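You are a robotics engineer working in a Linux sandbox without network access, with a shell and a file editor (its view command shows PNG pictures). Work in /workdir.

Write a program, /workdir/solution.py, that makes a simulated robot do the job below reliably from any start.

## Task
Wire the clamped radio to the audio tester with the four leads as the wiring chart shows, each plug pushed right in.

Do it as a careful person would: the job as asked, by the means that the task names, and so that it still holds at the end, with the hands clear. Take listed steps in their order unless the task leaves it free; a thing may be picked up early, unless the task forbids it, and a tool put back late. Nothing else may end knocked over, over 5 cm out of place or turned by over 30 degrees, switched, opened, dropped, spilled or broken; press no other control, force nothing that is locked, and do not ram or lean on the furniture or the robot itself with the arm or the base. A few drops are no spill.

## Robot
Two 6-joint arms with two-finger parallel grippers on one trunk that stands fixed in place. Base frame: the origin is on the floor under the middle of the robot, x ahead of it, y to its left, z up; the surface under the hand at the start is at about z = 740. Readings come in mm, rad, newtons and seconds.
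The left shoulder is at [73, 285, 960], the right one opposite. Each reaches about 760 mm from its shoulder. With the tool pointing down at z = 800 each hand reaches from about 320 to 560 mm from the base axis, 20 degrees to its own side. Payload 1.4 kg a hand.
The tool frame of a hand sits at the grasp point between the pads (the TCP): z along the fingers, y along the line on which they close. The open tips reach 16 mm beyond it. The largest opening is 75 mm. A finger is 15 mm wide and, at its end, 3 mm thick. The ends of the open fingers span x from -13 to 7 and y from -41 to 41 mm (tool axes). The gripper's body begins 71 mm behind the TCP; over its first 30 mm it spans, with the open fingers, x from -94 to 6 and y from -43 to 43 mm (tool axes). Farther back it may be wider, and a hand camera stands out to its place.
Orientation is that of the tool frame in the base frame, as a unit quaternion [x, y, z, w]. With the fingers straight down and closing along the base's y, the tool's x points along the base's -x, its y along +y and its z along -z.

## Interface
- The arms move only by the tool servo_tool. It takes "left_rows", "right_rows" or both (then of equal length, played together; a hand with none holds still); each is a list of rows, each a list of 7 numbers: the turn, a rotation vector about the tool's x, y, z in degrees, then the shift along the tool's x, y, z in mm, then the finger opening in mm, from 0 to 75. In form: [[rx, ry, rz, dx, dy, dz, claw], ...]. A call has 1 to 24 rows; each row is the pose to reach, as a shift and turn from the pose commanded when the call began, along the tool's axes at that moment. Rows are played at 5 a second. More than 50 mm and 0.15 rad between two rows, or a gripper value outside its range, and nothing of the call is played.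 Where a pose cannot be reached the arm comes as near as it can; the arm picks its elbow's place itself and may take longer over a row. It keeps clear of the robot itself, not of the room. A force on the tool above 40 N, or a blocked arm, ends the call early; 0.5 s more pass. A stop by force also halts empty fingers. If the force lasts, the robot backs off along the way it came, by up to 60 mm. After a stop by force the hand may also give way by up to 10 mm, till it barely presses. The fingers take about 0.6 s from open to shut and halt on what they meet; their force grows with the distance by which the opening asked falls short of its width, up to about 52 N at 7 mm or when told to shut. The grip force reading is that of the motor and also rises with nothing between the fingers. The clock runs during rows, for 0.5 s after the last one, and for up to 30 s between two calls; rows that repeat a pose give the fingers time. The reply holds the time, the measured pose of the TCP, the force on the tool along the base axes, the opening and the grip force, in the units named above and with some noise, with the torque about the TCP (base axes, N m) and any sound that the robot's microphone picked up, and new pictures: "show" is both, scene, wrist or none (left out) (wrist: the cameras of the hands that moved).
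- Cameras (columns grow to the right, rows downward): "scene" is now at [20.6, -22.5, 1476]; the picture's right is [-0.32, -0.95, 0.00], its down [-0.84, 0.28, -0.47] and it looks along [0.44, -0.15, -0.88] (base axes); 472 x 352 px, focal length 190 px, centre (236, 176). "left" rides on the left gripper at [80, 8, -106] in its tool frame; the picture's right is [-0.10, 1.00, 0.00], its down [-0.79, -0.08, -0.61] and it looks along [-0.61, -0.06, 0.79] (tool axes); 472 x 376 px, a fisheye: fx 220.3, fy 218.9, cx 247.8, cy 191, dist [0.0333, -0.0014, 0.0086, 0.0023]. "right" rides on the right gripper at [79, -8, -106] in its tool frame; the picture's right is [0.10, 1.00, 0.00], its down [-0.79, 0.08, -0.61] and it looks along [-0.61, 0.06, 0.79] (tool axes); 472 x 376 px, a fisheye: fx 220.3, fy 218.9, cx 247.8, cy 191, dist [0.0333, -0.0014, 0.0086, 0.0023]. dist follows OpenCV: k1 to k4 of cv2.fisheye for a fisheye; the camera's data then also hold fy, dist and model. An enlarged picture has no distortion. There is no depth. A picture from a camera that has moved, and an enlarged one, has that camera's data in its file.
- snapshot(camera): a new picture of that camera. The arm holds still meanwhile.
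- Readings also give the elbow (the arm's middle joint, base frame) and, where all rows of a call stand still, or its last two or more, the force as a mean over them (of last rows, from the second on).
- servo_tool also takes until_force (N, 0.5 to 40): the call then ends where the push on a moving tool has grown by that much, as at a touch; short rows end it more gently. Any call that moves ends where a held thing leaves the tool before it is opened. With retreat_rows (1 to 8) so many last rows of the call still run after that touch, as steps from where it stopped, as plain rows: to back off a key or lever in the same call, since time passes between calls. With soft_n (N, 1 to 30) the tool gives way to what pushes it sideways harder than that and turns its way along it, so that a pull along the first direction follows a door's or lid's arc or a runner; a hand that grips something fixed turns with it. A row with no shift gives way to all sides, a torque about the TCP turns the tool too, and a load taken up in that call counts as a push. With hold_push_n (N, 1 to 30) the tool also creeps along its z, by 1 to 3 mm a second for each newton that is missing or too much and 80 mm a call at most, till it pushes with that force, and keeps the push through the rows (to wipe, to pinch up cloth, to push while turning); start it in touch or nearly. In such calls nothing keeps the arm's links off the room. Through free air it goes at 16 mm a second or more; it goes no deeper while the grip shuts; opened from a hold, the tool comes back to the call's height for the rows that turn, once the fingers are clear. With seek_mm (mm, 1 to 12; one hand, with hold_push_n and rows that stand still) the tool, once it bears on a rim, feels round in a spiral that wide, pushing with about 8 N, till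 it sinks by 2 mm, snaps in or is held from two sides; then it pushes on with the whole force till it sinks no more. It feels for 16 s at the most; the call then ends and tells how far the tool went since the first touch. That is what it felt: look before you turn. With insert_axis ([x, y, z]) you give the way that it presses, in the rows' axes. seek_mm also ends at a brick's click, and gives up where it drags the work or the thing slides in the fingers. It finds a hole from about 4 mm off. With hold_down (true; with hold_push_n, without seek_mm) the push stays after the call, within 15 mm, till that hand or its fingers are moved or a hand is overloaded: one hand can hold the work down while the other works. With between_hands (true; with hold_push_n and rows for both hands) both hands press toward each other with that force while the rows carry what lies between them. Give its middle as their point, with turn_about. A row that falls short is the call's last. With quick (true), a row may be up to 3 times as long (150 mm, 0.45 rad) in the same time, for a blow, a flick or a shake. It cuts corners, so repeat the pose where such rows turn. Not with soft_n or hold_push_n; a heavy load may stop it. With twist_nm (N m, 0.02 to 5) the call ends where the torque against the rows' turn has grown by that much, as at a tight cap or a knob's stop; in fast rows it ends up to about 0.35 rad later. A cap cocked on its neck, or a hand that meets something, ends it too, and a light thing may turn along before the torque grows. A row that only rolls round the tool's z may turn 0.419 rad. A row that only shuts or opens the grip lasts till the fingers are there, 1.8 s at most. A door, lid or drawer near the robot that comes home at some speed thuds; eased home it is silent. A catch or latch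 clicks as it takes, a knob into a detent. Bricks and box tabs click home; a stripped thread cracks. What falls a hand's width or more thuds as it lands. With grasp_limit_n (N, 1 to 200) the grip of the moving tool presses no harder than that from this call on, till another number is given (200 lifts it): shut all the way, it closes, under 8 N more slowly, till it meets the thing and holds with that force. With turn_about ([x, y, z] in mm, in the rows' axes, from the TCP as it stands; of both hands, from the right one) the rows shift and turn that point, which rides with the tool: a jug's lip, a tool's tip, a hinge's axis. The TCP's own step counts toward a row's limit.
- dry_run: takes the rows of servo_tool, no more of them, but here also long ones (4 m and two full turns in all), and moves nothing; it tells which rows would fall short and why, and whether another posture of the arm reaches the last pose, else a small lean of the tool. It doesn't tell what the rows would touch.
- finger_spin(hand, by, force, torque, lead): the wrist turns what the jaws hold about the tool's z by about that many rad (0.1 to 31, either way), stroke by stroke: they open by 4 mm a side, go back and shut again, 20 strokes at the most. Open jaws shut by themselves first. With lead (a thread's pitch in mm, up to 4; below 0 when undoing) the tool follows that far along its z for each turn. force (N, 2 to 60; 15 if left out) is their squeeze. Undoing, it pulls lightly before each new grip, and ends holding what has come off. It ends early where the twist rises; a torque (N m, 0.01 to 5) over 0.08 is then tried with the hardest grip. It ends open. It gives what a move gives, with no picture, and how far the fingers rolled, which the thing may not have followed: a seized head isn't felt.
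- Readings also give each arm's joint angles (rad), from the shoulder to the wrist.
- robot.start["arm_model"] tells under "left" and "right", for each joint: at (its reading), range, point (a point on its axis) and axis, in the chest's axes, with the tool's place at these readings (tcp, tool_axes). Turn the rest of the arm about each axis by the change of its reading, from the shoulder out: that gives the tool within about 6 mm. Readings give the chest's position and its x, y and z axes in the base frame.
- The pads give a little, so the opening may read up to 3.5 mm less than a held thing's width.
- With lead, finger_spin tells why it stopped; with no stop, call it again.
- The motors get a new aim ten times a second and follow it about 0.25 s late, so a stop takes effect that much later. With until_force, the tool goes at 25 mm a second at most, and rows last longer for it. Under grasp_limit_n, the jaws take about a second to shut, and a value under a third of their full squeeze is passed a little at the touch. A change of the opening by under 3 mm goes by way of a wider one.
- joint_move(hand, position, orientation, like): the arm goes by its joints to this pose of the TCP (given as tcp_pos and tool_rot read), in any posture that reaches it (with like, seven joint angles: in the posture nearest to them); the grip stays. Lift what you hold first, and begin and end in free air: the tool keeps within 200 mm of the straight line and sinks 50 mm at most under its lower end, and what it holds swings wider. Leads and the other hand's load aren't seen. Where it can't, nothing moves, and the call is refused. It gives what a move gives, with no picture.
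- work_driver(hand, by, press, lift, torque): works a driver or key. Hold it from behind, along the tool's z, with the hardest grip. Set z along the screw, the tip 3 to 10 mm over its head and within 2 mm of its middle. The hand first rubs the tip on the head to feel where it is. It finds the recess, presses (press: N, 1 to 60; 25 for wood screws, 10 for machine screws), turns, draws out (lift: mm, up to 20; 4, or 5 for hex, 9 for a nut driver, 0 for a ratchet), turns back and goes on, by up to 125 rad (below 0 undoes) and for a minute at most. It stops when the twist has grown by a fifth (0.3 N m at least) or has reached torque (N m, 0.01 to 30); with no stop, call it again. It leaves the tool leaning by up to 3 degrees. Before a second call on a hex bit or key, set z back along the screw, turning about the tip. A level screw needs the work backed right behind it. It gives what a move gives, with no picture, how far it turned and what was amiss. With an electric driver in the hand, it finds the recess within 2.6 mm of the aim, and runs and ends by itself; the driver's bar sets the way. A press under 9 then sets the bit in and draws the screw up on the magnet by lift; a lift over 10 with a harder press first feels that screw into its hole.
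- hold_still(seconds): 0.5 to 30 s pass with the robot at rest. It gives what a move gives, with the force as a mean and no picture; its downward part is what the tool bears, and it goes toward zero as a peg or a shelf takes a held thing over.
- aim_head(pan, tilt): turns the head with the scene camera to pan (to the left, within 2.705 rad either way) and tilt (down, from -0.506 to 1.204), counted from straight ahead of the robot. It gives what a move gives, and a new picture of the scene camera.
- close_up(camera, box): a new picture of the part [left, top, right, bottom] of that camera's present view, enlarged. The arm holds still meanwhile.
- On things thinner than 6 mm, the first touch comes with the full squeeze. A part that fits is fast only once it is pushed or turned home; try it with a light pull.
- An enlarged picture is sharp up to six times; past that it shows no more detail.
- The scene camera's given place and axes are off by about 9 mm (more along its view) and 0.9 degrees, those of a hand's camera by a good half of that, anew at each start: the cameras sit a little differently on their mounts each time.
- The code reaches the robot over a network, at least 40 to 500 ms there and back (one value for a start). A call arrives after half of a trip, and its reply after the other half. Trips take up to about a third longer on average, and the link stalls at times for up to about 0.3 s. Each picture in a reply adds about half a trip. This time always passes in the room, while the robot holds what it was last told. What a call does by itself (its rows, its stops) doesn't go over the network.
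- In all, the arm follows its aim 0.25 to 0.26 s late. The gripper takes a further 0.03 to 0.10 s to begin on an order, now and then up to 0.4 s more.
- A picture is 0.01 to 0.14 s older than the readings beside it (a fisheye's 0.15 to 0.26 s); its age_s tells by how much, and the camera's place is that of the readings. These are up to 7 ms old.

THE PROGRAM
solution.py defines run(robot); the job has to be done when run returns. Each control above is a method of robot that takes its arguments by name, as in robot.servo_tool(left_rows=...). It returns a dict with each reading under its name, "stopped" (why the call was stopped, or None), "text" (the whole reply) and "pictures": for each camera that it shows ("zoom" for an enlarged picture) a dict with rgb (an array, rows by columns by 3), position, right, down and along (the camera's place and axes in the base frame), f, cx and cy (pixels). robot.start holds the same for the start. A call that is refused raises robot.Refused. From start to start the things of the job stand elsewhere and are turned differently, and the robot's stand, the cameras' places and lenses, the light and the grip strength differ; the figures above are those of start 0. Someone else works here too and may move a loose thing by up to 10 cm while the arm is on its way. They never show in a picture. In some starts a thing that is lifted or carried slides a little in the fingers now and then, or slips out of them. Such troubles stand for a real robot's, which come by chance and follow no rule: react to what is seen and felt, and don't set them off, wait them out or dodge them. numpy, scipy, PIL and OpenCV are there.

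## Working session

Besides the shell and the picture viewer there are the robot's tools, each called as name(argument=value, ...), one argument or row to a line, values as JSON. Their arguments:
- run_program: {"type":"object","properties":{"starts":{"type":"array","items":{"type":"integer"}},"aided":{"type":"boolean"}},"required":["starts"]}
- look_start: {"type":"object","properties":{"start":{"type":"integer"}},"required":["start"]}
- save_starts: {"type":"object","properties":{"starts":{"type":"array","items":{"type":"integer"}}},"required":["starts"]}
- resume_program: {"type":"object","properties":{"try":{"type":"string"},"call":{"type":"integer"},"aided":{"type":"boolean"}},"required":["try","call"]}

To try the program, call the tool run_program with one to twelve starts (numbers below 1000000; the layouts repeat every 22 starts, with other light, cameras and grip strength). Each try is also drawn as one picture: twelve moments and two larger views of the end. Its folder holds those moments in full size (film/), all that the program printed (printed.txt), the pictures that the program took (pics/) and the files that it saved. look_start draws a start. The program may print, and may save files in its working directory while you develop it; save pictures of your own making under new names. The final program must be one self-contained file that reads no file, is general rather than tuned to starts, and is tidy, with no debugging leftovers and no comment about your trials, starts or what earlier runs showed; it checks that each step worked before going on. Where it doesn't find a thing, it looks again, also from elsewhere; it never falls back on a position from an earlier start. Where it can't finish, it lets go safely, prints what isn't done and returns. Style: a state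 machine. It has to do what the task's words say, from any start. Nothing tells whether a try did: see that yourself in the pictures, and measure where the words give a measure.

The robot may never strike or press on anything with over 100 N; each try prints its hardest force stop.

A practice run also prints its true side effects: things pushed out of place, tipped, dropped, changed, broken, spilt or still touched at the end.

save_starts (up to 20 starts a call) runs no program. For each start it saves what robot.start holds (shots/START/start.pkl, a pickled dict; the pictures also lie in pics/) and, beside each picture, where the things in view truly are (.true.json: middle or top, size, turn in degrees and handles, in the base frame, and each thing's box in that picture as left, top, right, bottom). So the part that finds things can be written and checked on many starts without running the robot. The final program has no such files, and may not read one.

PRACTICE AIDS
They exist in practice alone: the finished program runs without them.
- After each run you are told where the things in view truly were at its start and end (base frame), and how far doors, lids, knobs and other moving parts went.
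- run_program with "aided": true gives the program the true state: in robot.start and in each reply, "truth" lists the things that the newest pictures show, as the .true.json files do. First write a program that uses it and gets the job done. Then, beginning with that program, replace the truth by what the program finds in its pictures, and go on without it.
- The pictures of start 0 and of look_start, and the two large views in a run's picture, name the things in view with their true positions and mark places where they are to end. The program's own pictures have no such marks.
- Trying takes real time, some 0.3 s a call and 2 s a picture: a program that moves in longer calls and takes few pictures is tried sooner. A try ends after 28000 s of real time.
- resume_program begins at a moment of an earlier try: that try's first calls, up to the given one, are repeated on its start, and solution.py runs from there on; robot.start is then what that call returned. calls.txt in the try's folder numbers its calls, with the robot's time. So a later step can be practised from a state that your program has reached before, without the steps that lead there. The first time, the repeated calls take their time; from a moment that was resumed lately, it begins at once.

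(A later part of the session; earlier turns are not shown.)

```bash
cd /workdir && cat dev/parts/70_machine.py dev/hook.py
```

```text
# ---------------------------------------------------------------- the state machine

class State(Enum):
    SURVEY = auto()
    LEARN = auto()
    READ_CHART = auto()
    CHOOSE = auto()
    TUG = auto()
    GRASP = auto()
    RELAY = auto()
    CARRY = auto()
    LINE_UP = auto()
    ENTER = auto()
    PUSH = auto()
    RELEASE = auto()
    RECOVER = auto()
    FINISH = auto()
    DONE = auto()


class Wiring:
    """Each state is the method of its name, which gives the next state."""
    HEAD_POSES = ((-0.2, 1.0), (-0.4, 0.9), (0.1, 0.9), (-0.2, 0.75))
    ROUNDS = 40

    def __init__(self, robot):
        self.robot = robot
        self.arms = [Arm(robot, side) for side in ("right", "left")]
        self.place = self.scene = self.job = self.grip = self.seen = self.miss = None
        self.scene_offset = np.zeros(3)
        self.failures = dict.fromkeys(COLOURS, 0)
        self.phantoms = []
        self.rounds = self.entries = self.snaps = 0

    def run(self):
        state = State.SURVEY
        while state is not State.DONE:
            try:
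                state = getattr(self, state.name.lower())()
            except (Interrupted, self.robot.Refused) as trouble:
                print(f"{state.name}: {trouble}")
                self.rounds += 1
                state = State.DONE if state is State.FINISH else State.FINISH if self.rounds > self.ROUNDS else State.RECOVER

    # ---- helpers

    def scene_zoom(self, points):
        box = self.scene.frame(np.asarray(points) - self.scene_offset)
        return View(self.robot.close_up(camera="scene", box=box)["pictures"]["zoom"], self.scene_offset)

    def park(self, arm):
        if apart(arm.tool, arm.forward(arm.rest)[0])[0] > 30:
            if arm.tool[2, 3] < TRAVEL_Z - 15:
                arm.go(*self.climb(arm))
            arm.swing(arm.rest)

    def climb(self, arm):
        """Aims that lift the hand to the travelling height, nearer to its shoulder where it must."""
        inward = unit((arm.pivots[0] - arm.aim[:3, 3]) * [1, 1, 0])
        tops = [shifted(arm.aim, inward * step + [0, 0, TRAVEL_Z - arm.aim[2, 3]]) for step in (0, 20, 40, 70)]
        return [next((T for T in tops if arm.solve(T) is not None), tops[-1])]

    def arrive(self, arm, T, opening):
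        """Brings the empty hand to T from above."""
        if arm.tool[2, 3] < TRAVEL_Z - 15:
            arm.go(*self.climb(arm))
        inward = unit((arm.pivots[0] - T[:3, 3]) * [1, 1, 0])
        tops = (arm.solve(shifted(T, inward * step + [0, 0, max(0, TRAVEL_Z - T[2, 3])])) for step in (0, 20, 40, 70))
        top = next((joints for joints in tops if joints is not None), None)
        if top is None:
            raise Interrupted("out of reach")
        arm.swing(top, opening)
        arm.go(T)

    def lay_down(self, arm, spot):
        """Lowers the held plug onto the mat at `spot` and lets go of it."""
        tool = spot @ inv(self.grip)
        arm.travel(shifted(tool, [0, 0, max(35, arm.aim[2, 3] - tool[2, 3])]))
        arm.go(shifted(tool, [0, 0, 18]))
        arm.play(straight(arm.aim, shifted(arm.aim, [0, 0, -28]), 4), until_force=3)
        arm.grip(OPEN + 6)
        self.grip = None

    def sight(self, reach=8):
        """Looks at the held plug and the panel. `miss` is where its tip is: depth in the socket, left, up."""
        arm, colour, name = self.job.arm, self.job.colour, self.job.unit
        panel, plug = self.place.panels[name], arm.tool @ self.grip
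        half, foot, top = FACE[name]
        y = SOCKETS[self.place.sockets[name][colour], 1]
        window = corners([0], np.clip([y - 72, y + 72], -half - 6, half + 6), [-32, top + 8])
        body = cuboid(plug, -PLUG_HALF, PLUG_HALF)
        view = arm.look(np.vstack([place(self.seen, window), cuboid(plug, -PLUG_HALF - 6, PLUG_HALF + 6)]))
        pin = cuboid(plug, (15, -4, -4), (15 + PIN_LENGTH[colour], 4, 4))
        seen = panel.track(view, view.cover(*arm.fingers(), body, pin, margin=3), self.seen, reach)
        if seen is None:
            return None
        self.seen = seen
        tip = place(inv(seen @ self.place.in_socket(colour, name)) @ plug, [PLUG_HALF[0] + PIN_LENGTH[colour], 0, 0])
        self.miss = tip - [PLUG_HALF[0], 0, 0]
        return view

    def tool_at(self, depth, aside=(0, 0)):
        """Where the tool must be, by the last sight, for the pin's tip to be at this depth in line with the socket."""
        socket = self.place.in_socket(self.job.colour, self.job.unit, PIN_LENGTH[self.job.colour] - depth)
        return self.seen @ socket @ pose([0, *aside]) @ inv(self.grip)

    def pushing(self, tool, force):
        return self.job.arm.pressing(tool, (tool @ self.grip)[:3, 3], force * self.seen[:3, 0])

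    def measure_grip(self):
        """Finds the plug in the fingers and checks that it can be pushed home as it is held."""
        arm, guess = self.job.arm, self.job.arm.tool @ self.grip
        view = arm.look(cuboid(guess, -PLUG_HALF - 10, PLUG_HALF + [PIN_LENGTH[self.job.colour], 10, 10]))
        plug = PlugFinder(view, self.job.colour).in_hand(arm.tool @ self.grip)
        if plug is None:
            raise Interrupted("the plug is not seen in the fingers")
        self.grip = inv(arm.tool) @ plug
        fingers = place(inv(self.grip), arm.points(arm.gap))
        if fingers[fingers[:, 2] < 27, 0].max() > PLUG_HALF[0] - 1:
            raise Interrupted("the plug sits too far back in the fingers")

    # ---- states

    def survey(self):
        """Folds the arms away and finds the bench and both rows of sockets."""
        for arm in self.arms:
            arm.swing(arm.rest, OPEN)
        for pan, tilt in self.HEAD_POSES:
            self.scene = View(self.robot.aim_head(pan=pan, tilt=tilt)["pictures"]["scene"])
            bench = find_bench(self.scene)
            if bench is None:
                continue
            panels = []
            for guess in find_units(self.scene_zoom(bench.part(0, 520, 0, 1)), bench):
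                view = self.scene_zoom(cuboid(guess, (-30, -135, -45), (20, 135, 35)))
                holes = find_holes(view, guess)
                if holes is not None:
                    row = view.on_level(holes, SOCKET_Z)
                    panels.append(level_pose(row.mean(0), np.arctan2(*(row[0] - row[3])[1::-1]) - np.pi / 2))
            if len(panels) == 2:
                self.place = Workplace(bench, {name: Panel(name, T) for name, T in zip(UNITS, panels)})
                return State.LEARN
        print("The radio and the tester were not found.")
        return State.FINISH

    def calibrate(self, arm):
        """Finds where the hand's camera truly sits, from the fingertips against the mat."""
        for x, y in product((150, 110), (40, 110, -30)):
            if arm.camera_offset is None:
                spot = [self.place.face_x - x, np.sign(arm.pivots[0, 1]) * (y + 60), TRAVEL_Z - 20]
                spot[1] = np.clip(spot[1], self.place.bench.right + 150, self.place.bench.left - 150)
                self.arrive(arm, pose(spot, leaning(0.0)), 55)
                view = arm.look(place(arm.tool, corners([7], [-45, 45], [-15, 35])))
                arm.camera_offset = camera_offset(view, arm.tool, arm.gap)
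        if arm.camera_offset is None:
            raise Interrupted("the fingertips are not seen")

    def learn(self):
        """Looks at both panels from close by, and shifts the head's map to where the hand finds them."""
        arm, shifts = self.arms[0], []
        self.calibrate(arm)
        for panel in self.place.panels.values():
            rough = panel.pose
            for back, up in ((70, 72), (80, 90), (100, 95), (60, 105)):
                tool = panel.pose @ pose([-back, 0, up], leaning(0.7))
                arm.travel(tool, 75)
                view = arm.look(cuboid(panel.pose, (0, -120, -62), (0, 120, 36)))
                seen = panel.learn(view, view.cover(*arm.fingers(), margin=2))
                if seen is not None:
                    away = panel.pose[:3, :3] @ seen[:3, :3].T @ (seen[:3, 3] - arm.tool[:3, 3])
                    panel.pose = pose([*(arm.tool[:3, 3] + away)[:2], SOCKET_Z], panel.pose[:3, :3])
                    shifts.append(panel.pose[:3, 3] - rough[:3, 3])
                    break
            else:
                print(f"The {panel.name}'s sockets were not made out.")
                return State.FINISH
        self.scene_offset = np.mean(shifts, 0)
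        self.place.bench = self.place.bench.moved(self.scene_offset)
        for turned in np.arange(-0.5, -1.5, -0.1):
            joints = np.r_[turned, arm.FOLDED[1:]]
            if place(arm.forward(joints)[0], arm.points(OPEN))[:, 1].min() > self.place.bench.right:
                arm.rest = joints
        arm.opening = OPEN
        self.park(arm)
        return State.READ_CHART

    def read_chart(self):
        """Matches the words on the chart to the labels over the sockets."""
        behind = self.place.panels["radio"].pose
        for low, high in (((200, -480, 20), (340, 200, 300)), ((150, -600, 0), (400, 300, 350)),
                          ((220, -380, 40), (320, 100, 260))):
            view = self.scene_zoom(cuboid(behind, low, high))
            frame = chart_frame(view)
            if frame is None:
                continue
            to_pixels, drop = frame
            rim = to_pixels(corners([-0.85, 1.85], [min(0, drop) - 0.4, max(0, drop) + 0.4], [0])[:, :2])
            words = read_chart(self.scene_zoom(view.origin + 800 * view.ray(rim)))
            sockets = words and {name: match_sockets(words, panel) for name, panel in self.place.panels.items()}
            if sockets and all(sockets.values()):
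                self.place.sockets = sockets
                return State.CHOOSE
        print("The wiring chart could not be read.")
        return State.FINISH

    def observe(self):
        bench = self.place.bench
        views = [self.scene_zoom(bench.part(*part)) for part in ((0, 300, 0, 0.52), (0, 300, 0.48, 1))]
        if any(("black", name) not in self.place.seated for name in UNITS) or any(self.failures.values()):
            views.append(self.scene_zoom(bench.part(230, 560, 0, 0.52)))
        hands = [place(arm.tool, arm.points(arm.gap)) for arm in self.arms]
        return Layout(views, bench, [cuboid(*solid) for solid in self.place.solids()] + hands)

    def choose(self):
        """Looks over the bench with the hands out of the way, and picks the next step."""
        for arm in self.arms:
            self.park(arm)
        self.rounds += 1
        if len(self.place.seated) == 2 * len(COLOURS) or self.rounds > self.ROUNDS:
            return State.FINISH
        self.job = Planner(self.place, self.observe(), self.arms, self.failures, self.phantoms).choose()
        if self.job is None:
            if not self.phantoms and not any(self.failures.values()):
                print("No way was found to the plugs that are left.")
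                return State.FINISH
            self.phantoms, self.failures = [], dict.fromkeys(COLOURS, 0)
            return State.CHOOSE
        self.calibrate(self.job.arm)
        return State.TUG if isinstance(self.job, Tug) else State.GRASP

    def tug(self):
        arm, pinch = self.job.arm, self.job.pinch
        self.failures[self.job.colour] += self.failures[self.job.colour] % 3 == 2
        self.arrive(arm, shifted(pinch, [0, 0, 22]), PINCH_OPEN)
        arm.play(straight(arm.aim, arm.corrected(shifted(pinch, [0, 0, -16])), 4), until_force=4)
        arm.grip(0)
        if not 1 < arm.gap < 9:
            raise Interrupted("no cable is between the fingers")
        arm.go(shifted(pinch, [0, 0, 16]), shifted(self.job.end, [0, 0, 16]), shifted(self.job.end, [0, 0, 5]), stride=15)
        arm.grip(OPEN)
        return State.CHOOSE

    def grasp(self):
        """Finds the plug with the hand's camera, lowers the fingers around it step by step and shuts them."""
        arm, colour, hold, plug = self.job.arm, self.job.colour, self.job.hold, self.job.plug
        self.arrive(arm, shifted(plug @ hold, [0, 0, HOVER]), OPEN)
        radius = 44
        for height in (16, 0, 0, 0, 0, None):
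            finder = PlugFinder(arm.look(cuboid(plug, [-radius - 24, -radius - 16, -8], [radius + 20, radius + 16, 8])), colour)
            found = finder.on_bench(plug, radius)
            if radius > 20 and (found is None or not finder.has_cable(found)):
                self.phantoms.append((colour, self.job.plug[:3, 3]))
                return State.CHOOSE
            if found is None:
                raise Interrupted("the plug was lost from view")
            plug, radius = found, 12
            goal = level_pose(plug[:3, 3], heading(plug)) @ hold
            off = place(inv(plug), arm.tool[:3, 3]) - hold[:3, 3]
            if (np.abs(off) < [2.5, 4, 1.5]).all() or height is None:
                break
            arm.go(arm.corrected(shifted(goal, [0, 0, height])), stride=12)
        if (np.abs(off) > [5, 6, 3.5]).any():
            raise Interrupted("the fingers do not get down to the plug")
        held = inv(arm.tool) @ plug
        self.grip = pose(held[:3, 3] * [1, 0, 1], turn([0, -np.arctan2(held[2, 0], held[0, 0]), 0]))
        arm.grip(0)
        if abs(arm.gap - 14.1) > 1.2:
            self.grip = None
            raise Interrupted("the fingers did not shut on the plug alone")
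        away = min(0.0, self.place.face_x - 75 - plug[0, 3]) * (plug[0, 3] < self.place.face_x)
        arm.go(shifted(arm.aim, [0.3 * away, 0, 30]), shifted(arm.aim, [away, 0, CARRY_Z - PLUG_Z]), stride=20)
        return State.CARRY if self.job.unit else State.RELAY

    def relay(self):
        self.lay_down(self.job.arm, self.job.spot)
        return State.CHOOSE

    def carry(self):
        """Brings the plug before its socket, and finds both."""
        arm, colour, name = self.job.arm, self.job.colour, self.job.unit
        before = self.place.socket(colour, name, PIN_LENGTH[colour] + 32) @ inv(self.grip)
        arm.travel(shifted(before, [-12, 0, CARRY_Z - SOCKET_Z]))
        arm.go(before)
        self.measure_grip()
        self.seen, self.entries = self.place.panels[name].pose, 0
        for lift in (0, 14, -22):
            if lift:
                arm.go(shifted(arm.aim, [0, 0, lift]))
            if self.sight(24):
                return State.LINE_UP
        raise Interrupted("the panel is not recognised")

    def line_up(self):
        """Nears the socket in steps, each corrected by a picture, till the tip is just before the hole."""
        arm = self.job.arm
        for _ in range(9):
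            gap, off = -self.miss[0], norm(self.miss[1:] - [0, 0.3])
            if 1.5 < gap < 8 and off < 1.2:
                return State.ENTER
            aim = arm.corrected(self.tool_at(-14 if gap > 22 else -5, (0, 0.3)))
            arm.go(*([] if gap > 10 else [shifted(aim, -9 * self.seen[:3, 0])]), aim, stride=6)
            if not self.sight():
                raise Interrupted("the panel was lost from view")
        return State.ENTER

    def enter(self):
        """Sets the pin into the hole with a light push, and backs off if it lands beside it."""
        arm, self.snaps = self.job.arm, self.job.arm.snaps
        before = arm.aim
        aim = arm.corrected(self.tool_at(4, 0.4 * self.miss[1:] + [0, 0.2]))
        arm.play(through(before, aim, stride=3) + through(aim, self.pushing(aim, 3.5), stride=10))
        if self.sight() and self.miss[0] > 2 and norm(self.miss[1:]) < 2.5 or arm.snaps > self.snaps:
            return State.PUSH
        self.entries += 1
        arm.go(aim, shifted(before, -16 * self.seen[:3, 0]), stride=15)
        if self.entries > 7:
            raise Interrupted("the pin does not find the hole")
        self.measure_grip()
        if not self.sight():
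            raise Interrupted("the panel was lost from view")
        return State.LINE_UP

    def push(self):
        """Pushes the plug home in one swell of force, harder each time, till it snaps in."""
        arm, length = self.job.arm, PIN_LENGTH[self.job.colour]
        for force in (18, 24, 30):
            if arm.snaps > self.snaps:
                break
            home = self.tool_at(length)
            swell = [self.pushing(home, share * force) for share in (0.25, 0.5, 0.75, 1, 1, 1, 0.5, 0)]
            arm.play(through(arm.aim, *swell[:4], stride=25) + swell[4:6] + through(*swell[5:], stride=45))
            self.sight()
        if arm.snaps == self.snaps:
            arm.go(self.tool_at(-25), stride=10)
            raise Interrupted("the plug does not snap in")
        self.place.seated.add((self.job.colour, self.job.unit))
        self.failures[self.job.colour] = 0
        return State.RELEASE

    def release(self):
        arm = self.job.arm
        arm.go(arm.tool)
        self.grip = None
        arm.grip(OPEN)
        arm.go(arm.aim @ pose([0, 0, -35]), stride=12)
        return State.CHOOSE

    def recover(self):
        """Lays down what is still held, and counts the failure against its lead."""
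        if self.job is None:
            return State.FINISH
        arm = self.job.arm
        self.failures[self.job.colour] += 1
        if self.grip is not None and arm.gap > 10:
            plug = arm.tool @ self.grip
            arm.aim, x = arm.tool, min(plug[0, 3], self.place.face_x - 90) if plug[0, 3] < self.place.face_x else plug[0, 3]
            try:
                self.lay_down(arm, level_pose([x, plug[1, 3], PLUG_Z], heading(plug)))
            finally:
                self.grip = None
        self.grip = None
        arm.grip(OPEN)
        return State.CHOOSE

    def finish(self):
        """Takes the hands away and tells what is not done."""
        for colour, name in product(COLOURS, UNITS):
            if self.place is None or (colour, name) not in self.place.seated:
                print(f"Not done: the {colour} lead is not in the {name}.")
        for arm in self.arms:
            if arm.opening < OPEN:
                arm.grip(OPEN)
            self.park(arm)
        return State.DONE


def run(robot):
    Wiring(robot).run()
# ================= development hooks =================
import os, pickle, time, traceback, sys
np.set_printoptions(precision=1, suppress=True, linewidth=220)
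DBG = {'n': 0, 't': 0.0, 'truth': None, 'state': '', 'W': None, 'reply': None, 'pic': None}
os.makedirs('dbg', exist_ok=True)
LOG = open('log.txt', 'w', buffering=1)
def log(*a): print(f"{DBG['t']:6.1f}", *a, file=LOG)
def _six(T): return np.r_[T[:3, 3], np.degrees(turn_of(T[:3, :3]))]
def _dots(im, px, col, r=0.9):
    for u in np.asarray(px).reshape(-1, 2):
        if np.abs(u).max() < 5000: cv2.circle(im, tuple(int(x) for x in np.round(u * 16)), int(r * 16), col, -1, cv2.LINE_AA, 4)
def _save(tag, im, text='', **data):
    DBG['n'] += 1; name = f"dbg/{DBG['n']:03d}_{tag}"
    im = im.copy(); cv2.putText(im, f"{DBG['n']} {tag} {text}", (3, 13), 0, 0.42, (0, 255, 255), 1, cv2.LINE_AA)
    cv2.imwrite(name + '.jpg', im[:, :, ::-1], [cv2.IMWRITE_JPEG_QUALITY, 88])
    if data: pickle.dump(data, open(name + '.pkl', 'wb'))
    return DBG['n']
def _vd(v): return {k: x for k, x in v.__dict__.items() if k != 'image'}
def _wrap(cls, name, after):
    f = getattr(cls, name)
    def g(self, *a, **k):
        r = f(self, *a, **k)
        try: after(self, r, *a, **k)
        except Exception: log('HOOK', traceback.format_exc())
        return r
    setattr(cls, name, g)
def _true(colour, p):
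    ts = [t for t in DBG['truth'] or [] if t['name'] == colour + ' plug']
    if not ts: return ''
    t = min(ts, key=lambda t: norm(np.array(t['centre']) - p)); return f"true {t['centre']} {t['yaw'] + 90} {t['tilt']}"
def _plug(tag):
    def after(self, T, guess, *a):
        im = self.view.rgb.copy(); job = DBG['W'].job; X = getattr(self, 'last', T)
        if X is not None:
            _dots(im, self.view.project(place(X, plug_outline(X, self.view.origin)[0][::2])), (255, 0, 255) if T is not None else (255, 0, 0))
            _dots(im, self.view.project(place(X, [[15 + PIN_LENGTH[job.colour], 0, 0]])), (0, 255, 255), 2)
        n = _save(tag, im, f'{self.quality[0]:.2f} {self.quality[1]:.2f}', view=_vd(self.view), guess=guess, T=T, tool=job.arm.tool, colour=job.colour, gap=job.arm.gap, args=a)
        if X is not None:
            rel = _six(inv(job.arm.tool @ inv(job.hold)) @ X)
            log(f'  [{n}] {tag} {"" if T is not None else "NONE"} q {self.quality[0]:.2f} {self.quality[1]:.2f} at {X[:3, 3]} {np.degrees(heading(X)):.0f} rel {rel}', _true(job.colour, X[:3, 3]))
    return after
_wrap(PlugFinder, 'fit', lambda self, r, *a: setattr(self, 'last', r[0]))
_wrap(PlugFinder, 'on_bench', _plug('bench')); _wrap(PlugFinder, 'in_hand', _plug('hand'))
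def _learn(self, T, view, hidden):
    im = view.rgb.copy(); im[hidden > 0] //= 2
    if T is not None: _dots(im, view.project(place(T, np.r_[self.rim, SOCKETS])), (255, 0, 255))
    n = _save('learn', im, view=_vd(view), hidden=hidden, pose=self.pose, name=self.name, T=T)
    log(f'  [{n}] learn', self.name, getattr(self, 'quality', None), None if T is None else _six(T), 'guess', _six(self.pose))
_wrap(Panel, 'learn', _learn)
_wrap(Panel, 'track', lambda self, T, view, hidden, guess, reach: DBG.update(track=(self, T, view, hidden, guess, reach)))
def _sight(self, ok, *a):
    P, T, view, hidden, guess, reach = DBG['track']; im = view.rgb.copy(); arm = self.job.arm; X = arm.tool @ self.grip
    cv2.drawContours(im, cv2.findContours(hidden, cv2.RETR_LIST, cv2.CHAIN_APPROX_NONE)[0], -1, (0, 120, 255), 1)
    if T is not None: _dots(im, view.project(place(T, P.rim)), (255, 0, 255)); _dots(im, view.project(place(T, SOCKETS)), (255, 128, 0), 1.6)
    _dots(im, view.project(place(X, plug_outline(X, view.origin)[0][::2])), (0, 255, 0))
    _dots(im, view.project(place(X, [[15 + PIN_LENGTH[self.job.colour], 0, 0]])), (0, 255, 255), 1.6)
    n = _save('sight', im, f"{DBG['state']} {self.miss if T is not None else 'NONE'}", view=_vd(view), hidden=hidden, guess=guess, reach=reach, name=P.name, T=T, tool=arm.tool, grip=self.grip, colour=self.job.colour, gap=arm.gap)
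    if T is None: log(f'  [{n}] sight NONE', getattr(P, 'quality', None))
    else: log(f'  [{n}] miss', self.miss, 'tilt', _six(inv(T) @ X)[3:], 'q', [int(x) for x in P.quality], 'F', DBG['reply'].get(arm.side + '_force'), _true(self.job.colour, X[:3, 3]))
_wrap(Wiring, 'sight', _sight)
def _choose(self, job):
    L = self.layout; b = L.bench; im = L.rgb.copy(); im[~L.seen] = im[~L.seen] * 0.6
    for c in COLOURS:
        for sc, T in self.loose[c]:
            a, e = b.cells(place(T, [[0, 0, 0], [30, 0, 0]])).astype(int); cv2.arrowedLine(im, tuple(map(int, a)), tuple(map(int, e)), (255, 0, 255), 1)
            cv2.putText(im, f'{sc:.2f}', (int(a[0]) - 10, int(a[1]) - 9), 0, 0.33, (0, 0, 255), 1)
    pt = lambda T: tuple(int(x) for x in b.cells(T[:3, 3])); text = 'None'
    if isinstance(job, Job):
        cv2.circle(im, pt(job.plug), 16, (0, 255, 255), 1); z = job.hold[:3, 2]
        if job.spot is not None: cv2.circle(im, pt(job.spot), 8, (0, 0, 255), 1)
        text = f'{job.colour} {job.arm.side} -> {job.unit} cost {job.cost:.1f} lean {np.degrees(np.arcsin(z[0])):.0f} roll {np.degrees(np.arctan2(z[1], -z[2])):.0f}'
        extra = f'at {job.plug[:2, 3]} {np.degrees(heading(job.plug)):.0f} ' + _true(job.colour, job.plug[:3, 3])
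    elif job:
        cv2.arrowedLine(im, pt(job.pinch), pt(job.end), (0, 255, 255), 1); text = f'tug {job.colour} {job.arm.side}'; extra = f'{job.pinch[:2, 3]} -> {job.end[:2, 3]}'
    else: extra = ''
    n = _save('layout', im, text, layout=dict(rgb=L.rgb, seen=L.seen, bench=(b.front, b.back, b.right, b.left)), panels={k: p.pose for k, p in self.place.panels.items()}, seated=set(self.place.seated), sockets=self.place.sockets, failures=dict(self.failures))
    log(f'[{n}] JOB', text, extra)
_wrap(Planner, 'choose', _choose)
_camera_offset = camera_offset
def camera_offset(view, tool, gap):
    r = _camera_offset(view, tool, gap); n = _save('tips', view.rgb, view=_vd(view), tool=tool, gap=gap); log(f'  [{n}] offset', r); return r
for _s in State:
    if _s is not State.DONE:
        def _mk(name, f):
            def g(self):
                DBG['state'] = name
                if name not in ('choose', 'line_up', 'carry', 'grasp'): log(name.upper())
                try: return f(self)
                except Exception as e: log('!!', name, type(e).__name__, str(e)[:160]); raise
            return g
        setattr(Wiring, _s.name.lower(), _mk(_s.name.lower(), getattr(Wiring, _s.name.lower())))
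class _Robot:
    def __init__(self, robot): self._r = robot; self.start = robot.start; self.Refused = robot.Refused; self.calls = self.pics = 0
    def __getattr__(self, name):
        def call(**k):
            r = getattr(self._r, name)(**k); self.calls += 1; self.pics += len(r.get('pictures') or ())
            DBG['t'] = r.get('t', DBG['t']); DBG['reply'] = r
            if r.get('truth') is not None and r.get('pictures'): DBG['truth'] = r['truth']
            if r.get('heard'): log('  heard', r['heard'])
            if r.get('stopped'): log('  stopped', r['stopped'][:110])
            x = [l for l in r.get('text', '').split('\n') if 'short' in l or 'reach' in l or 'clear' in l]
            if x: log('  note', x[0][:160])
            return r
        return call
def run(robot):
    R = _Robot(robot); W = DBG['W'] = Wiring(R); t0 = time.time(); c0 = time.process_time()
    try: W.run()
    except Exception: log(traceback.format_exc()); raise
    finally:
        if W.place: pickle.dump({k: p.__dict__ for k, p in W.place.panels.items()}, open('dbg/panels.pkl', 'wb'))
        log('END seated', len(W.place.seated) if W.place else None, 'rounds', W.rounds, 'calls', R.calls, 'pics', R.pics, f'real {time.time() - t0:.0f} cpu {time.process_time() - c0:.0f}')
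```

```bash
cd /workdir && cat dev/parts/30_scene.py dev/parts/35_chart.py
```

```text
# ---------------------------------------------------------------- the bench, seen from the head

class Bench:
    """The mat's outline, and a grid over it for pictures as from straight above."""
    CELL = 1.5

    def __init__(self, front, back, right, left):
        self.front, self.back, self.right, self.left = front, back, right, left
        self.xs = np.arange(min(back, front + 600), front - 40, -self.CELL)
        self.ys = np.arange(left + 40, right - 40, -self.CELL)

    def moved(self, offset):
        return Bench(self.front + offset[0], self.back + offset[0], self.right + offset[1], self.left + offset[1])

    def part(self, near, far, first, last):
        """The corners of a part of the mat: mm from its front edge, and shares of its width from the left."""
        return corners([self.front + near, self.front + far], np.interp([first, last], [0, 1], [self.left, self.right]), [BENCH_Z])

    def grid(self, z):
        x, y = np.meshgrid(self.xs, self.ys, indexing="ij")
        return np.dstack([x, y, np.full_like(x, z)])

    def cells(self, points):
        points = np.asarray(points, float)
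        return np.stack([self.ys[0] - points[..., 1], self.xs[0] - points[..., 0]], -1) / self.CELL

    def inside(self, points):
        """How far points lie within the mat's outline."""
        return -box_gap(np.asarray(points, float)[..., :2], (self.front, self.right), (self.back, self.left))


def find_bench(view):
    x, y = np.meshgrid(np.arange(100.0, 1100, 3), np.arange(-900.0, 700, 3), indexing="ij")
    points = np.dstack([x, y, np.full_like(x, BENCH_Z)])
    green = greenish(view.colours(points)) & view.sees(points)
    rows, columns = np.nonzero(green.sum(1) > 60)[0], np.nonzero(green.sum(0) > 40)[0]
    if len(rows) < 100 or len(columns) < 150:
        return None
    return Bench(x[rows[0], 0], x[rows[-1], 0], y[0, columns[0]], y[0, columns[-1]])


def find_units(view, bench):
    """Rough panel poses: the two notches that the units cut into the free mat, the left one first."""
    points = bench.grid(BENCH_Z)
    other = ~greenish(view.colours(points)) & (bench.inside(points) > 25) & view.sees(points)
    other = cv2.morphologyEx(other.astype(np.uint8), cv2.MORPH_OPEN, np.ones((41, 61), np.uint8))
    reach = np.where(other.any(0), (other[::-1] > 0).argmax(0), len(other))
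    count, labels = cv2.connectedComponents((reach < reach.min() + 25).astype(np.uint8)[None])
    spans = [np.nonzero(labels[0] == k)[0] for k in range(1, count)]
    return [pose([bench.xs[-1] + bench.CELL * np.median(reach[span]), bench.ys[span].mean(), SOCKET_Z])
            for span in spans if 150 < len(span) * bench.CELL < 260]


def face_grid(panel, cell, half_width, low, high):
    y, z = np.meshgrid(np.arange(half_width, -half_width - 1e-6, -cell), np.arange(high, low - 1e-6, -cell))
    return place(panel, np.dstack([0 * y, y, z]))


def find_holes(view, panel):
    """Pixels of four evenly spaced holes in a row near the supposed panel, from left to right, or None."""
    cell = 0.4
    points = face_grid(panel, cell, 135, -85, 85)
    dark = ink(view.colours(points), int(13 / cell))
    count, labels, boxes, _ = cv2.connectedComponentsWithStats((dark > 0.35).astype(np.uint8))
    spots = []
    for k in range(1, count):
        width, height, area = boxes[k, 2] * cell, boxes[k, 3] * cell, boxes[k, 4] * cell ** 2
        if 3 < width < 11 and 2.5 < height < 11 and 0.6 < width / height < 1.6 and area > 0.62 * width * height:
            spot = cv2.dilate((labels == k).astype(np.uint8), disc(2))
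            rim = cv2.dilate(spot, disc(4)) > spot
            if (dark[rim] > 0.3).mean() < 0.02:
                spots.append(np.average(points[spot > 0], 0, np.clip(dark[spot > 0] - 0.15, 0, 0.3)))
    spots = sorted(spots, key=lambda spot: -spot @ panel[:3, 1])[:24]
    rows = [np.array(row) for row in combinations(spots, 4)]
    rows = [row for row in rows if 33 < norm(row[3] - row[0]) / 3 < 54 and abs(row[3, 2] - row[0, 2]) < 30]
    uneven = [np.abs(np.diff(row, 2, axis=0)).max() for row in rows]
    return view.project(rows[int(np.argmin(uneven))]) if rows and min(uneven) < 4 else None


def top_view(views, bench):
    """The bench as from straight above, pieced together from several pictures."""
    points = bench.grid(PLUG_Z)
    rgb, best = np.zeros(points.shape, np.uint8), np.zeros(points.shape[:2])
    for view in views:
        pixels = view.project(points)
        worth = np.clip(np.minimum(pixels, view.size - 1 - pixels).min(-1), 0, 30) * view.focal[0]
        better = worth > best
        tile = view.colours(points)
        tile = np.clip(tile * np.array(MAT_RGB) / mat_colour(tile[worth > 0]), 0, 255)
        rgb[better], best[better] = tile[better], worth[better]
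    return rgb, best > 0


def plug_stencils(colour, yaw, cell):
    """Weights that favour a body with its cable behind it and none of its colour around it; and those surroundings."""
    reach = int(42 / cell)
    y, x = np.meshgrid(*[np.arange(reach, -reach - 1, -1) * cell] * 2)
    ahead, aside = x * np.cos(yaw) + y * np.sin(yaw), np.abs(y * np.cos(yaw) - x * np.sin(yaw))
    body = (np.abs(ahead) < 15) & (aside < 7)
    tail = (ahead < -17) & (ahead > -34) & (aside < 2.5)
    beside = (ahead < 26) & (ahead > -30) & (aside < 17) & ((aside > 11) | (ahead > 20) & (aside > 4)
                                                            | (ahead < -20) & (aside > 6.5))
    beyond = (ahead > 18) & (ahead < 38) & (aside < 3) & ((colour != "white") | (ahead > 30))
    parts = ((body, 0.85), (tail, 0.15), (beside, -0.6), (beyond, -0.1))
    return sum(part * weight / part.sum() for part, weight in parts), beside / beside.sum()


class Layout:
    """What lies where on the bench at one moment: each lead's pixels and its loose plugs."""

    def __init__(self, views, bench, solids):
        """`solids` are the corners of the things that stand on the bench and hide part of it."""
        self.bench = bench
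        self.rgb, seen = top_view(views, bench)
        hidden = np.zeros(seen.shape, np.uint8)
        for solid in solids:
            outline = bench.cells(views[0].on_level(views[0].project(solid), PLUG_Z))
            cv2.fillConvexPoly(hidden, cv2.convexHull(np.round(outline).astype(np.int32)), 1)
        self.seen = seen & (hidden == 0) & (bench.inside(bench.grid(PLUG_Z)) > -3)
        maps = colour_maps(self.rgb, np.array(MAT_RGB))
        self.maps = {colour: (maps[colour] * self.seen).astype(np.float32) for colour in COLOURS}
        self.bare = np.clip(maps["mat"] + maps["red"] + maps["yellow"], 0, 1).astype(np.float32)

    def plugs(self, colour):
        """Up to four likely plugs of one colour as (score, pose), the likeliest first."""
        yaws, scores = np.radians(np.arange(0, 360, 6)), []
        for yaw in yaws:
            own, around = plug_stencils(colour, yaw, self.bench.CELL)
            scores.append(cv2.filter2D(self.maps[colour], -1, own, borderType=cv2.BORDER_CONSTANT)
                          - 0.6 * ramp(cv2.filter2D(self.bare, -1, around), 0.65, 0.25))
        scores = np.array(scores)
        best, found = scores.max(0), []
        while len(found) < 4 and best.max() > 0.62:
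            row, column = np.unravel_index(best.argmax(), best.shape)
            found.append((float(best.max()), level_pose([self.bench.xs[row], self.bench.ys[column], PLUG_Z],
                                                        wrap(yaws[scores[:, row, column].argmax()]))))
            cv2.ellipse(best, (int(column), int(row)), (20, 9), -90 - np.degrees(heading(found[-1][1])), 0, 360, 0, -1)
        return found

    def room(self, colour):
        """For each cell, its distance from the other leads."""
        others = sum(self.maps[other] for other in COLOURS if other != colour) > 0.5
        others = cv2.morphologyEx(others.astype(np.uint8), cv2.MORPH_OPEN, np.ones((2, 2), np.uint8))
        return cv2.distanceTransform(1 - others, cv2.DIST_L2, 3) * self.bench.CELL

    def at(self, cells, points):
        return pick(cells, self.bench.cells(np.atleast_2d(points)))

    def strand(self, colour, start):
        """The points of a lead that hang together with the one nearest to `start`, and how far along it each lies."""
        lead = (self.maps[colour] > 0.4).astype(np.uint8)
        _, labels, boxes, _ = cv2.connectedComponentsWithStats(cv2.dilate(lead, disc(3)))
        bridged = ((boxes[labels, 2:4].max(-1) * self.bench.CELL > 60) & (labels > 0)).astype(np.uint8)
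        cells = np.argwhere(lead & bridged)
        points = self.bench.grid(PLUG_Z)[tuple(cells.T)]
        along, front = np.full(lead.shape, np.inf), np.zeros_like(lead)
        if len(cells):
            front[tuple(cells[norm(points[:, :2] - start[:2], axis=1).argmin()])] = 1
        for step in range(300):
            along[(front > 0) & np.isinf(along)] = 2 * step * self.bench.CELL
            front = cv2.dilate(front, disc(2)) & bridged
        along = along[tuple(cells.T)]
        return points[np.isfinite(along)], along[np.isfinite(along)]
# ---------------------------------------------------------------- the wiring chart

def chart_bar(likeness):
    """The left and right end of the widest level bar in a colour's map, or None."""
    count, labels, boxes, _ = cv2.connectedComponentsWithStats((likeness > 0.5).astype(np.uint8))
    bars = [k for k in range(1, count) if boxes[k, 2] > max(12, 2 * boxes[k, 3])]
    if not bars:
        return None
    pixels = np.argwhere(labels == max(bars, key=lambda k: boxes[k, 4]))[:, ::-1].astype(float)
    middle = pixels.mean(0)
    way = np.linalg.svd(pixels - middle, full_matrices=False)[2][0]
    way *= np.sign(way[0])
    return middle + np.outer(np.percentile((pixels - middle) @ way, [1, 99]), way)


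def chart_frame(view):
    """Maps (along, down) on the chart to pixels, in lengths of its red and yellow bars; or None."""
    maps = colour_maps(view.image, mat_colour(view.rgb))
    red, yellow = chart_bar(maps["red"]), chart_bar(maps["yellow"])
    if red is None or yellow is None or not 0.7 < norm(red[1] - red[0]) / norm(yellow[1] - yellow[0]) < 1.4:
        return None
    drop = (yellow - red)[:, 1].mean() / norm(red[1] - red[0])
    if abs(drop) < 0.15:
        return None
    warp = cv2.getPerspectiveTransform(np.float32([[0, 0], [1, 0], [0, drop], [1, drop]]), np.float32([*red, *yellow]))
    return (lambda spots: cv2.perspectiveTransform(np.float32(spots).reshape(-1, 1, 2), warp).reshape(np.shape(spots))), drop


def word_shape(marks):
    """A word's picture, cut to its ink and brought to one size."""
    strong = marks > 0.45 * np.percentile(marks, 98)
    rows, columns = np.nonzero(strong.mean(1) > 0.08)[0], np.nonzero(strong.sum(0) > 1)[0]
    word = cv2.resize(marks[rows[0]:rows[-1] + 1, columns[0]:columns[-1] + 1], (96, 20), interpolation=cv2.INTER_AREA)
    word = cv2.GaussianBlur(word, (0, 0), 1.5)
    return unit((word - word.mean()).ravel())


def read_chart(view):
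    """For each colour, the shapes of the words left and right of its bar; or None."""
    frame = chart_frame(view)
    if frame is None:
        return None
    to_pixels, drop = frame
    along, down = np.arange(-0.72, 1.72, 0.01), np.arange(min(0, drop) - 0.8, max(0, drop) + 0.8, 0.01)
    sheet = pick(view.image, to_pixels(np.dstack(np.meshgrid(along, down))))
    marks, grey = ink(sheet, 21), sheet.mean(2)
    caps = (np.abs(along - 0.07) < 0.04) | (np.abs(along - 0.93) < 0.04)
    shade = cv2.blur((grey[:, caps].mean(1) / np.median(grey[:, np.abs(along - 0.5) < 0.6], 1))[:, None], (1, 5))[:, 0]
    rows = {"red": np.abs(down).argmin(), "yellow": np.abs(down - drop).argmin()}
    beside = (np.abs(along + 0.25) < 0.2), (np.abs(along - 1.25) < 0.2)
    worded = np.minimum(*(cv2.blur(marks[:, part].mean(1)[:, None], (1, 7))[:, 0] for part in beside))
    lines = [row for row in range(12, len(down) - 12) if worded[row] == worded[row - 12:row + 13].max()
             and worded[row] > 0.5 * worded[rows["red"]] and min(abs(row - k) for k in rows.values()) > 14]
    barred = sorted(lines, key=lambda row: sum(abs(row - k) for k in rows.values()) + 1e3 * (
        marks[row - 4:row + 5, np.abs(along - 0.5) < 0.3].max(0).min() < 0.05))[:2]
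    if len(barred) < 2:
        return None
    rows["black"], rows["white"] = sorted(barred, key=lambda row: shade[row])
    ends = to_pixels([[u, down[row]] for u in (-0.68, 1.68) for row in rows.values()])
    if (ends < 0).any() or (ends > view.size).any():
        return None
    return {colour: [word_shape(marks[row - 11:row + 12, part]) for part in (along < -0.04, along > 1.04)]
            for colour, row in rows.items()}


def match_sockets(words, panel):
    """Each colour's socket on a panel, by the chart's words and the holes' sizes; or None if it is unclear."""
    side = UNITS.index(panel.name)
    labels = [word_shape(label) for label in panel.labels()]
    likeness = np.array([[words[colour][side] @ label for label in labels] for colour in COLOURS])
    unfit = np.abs(panel.bores() - 0.6 - np.array([[PIN_RADIUS[colour]] for colour in COLOURS]))
    sockets = linear_sum_assignment(np.maximum(unfit - 0.25, 0) - likeness)[1]
    panel.likeness = likeness
    return dict(zip(COLOURS, sockets)) if likeness[range(4), sockets].mean() > 0.45 else None
```

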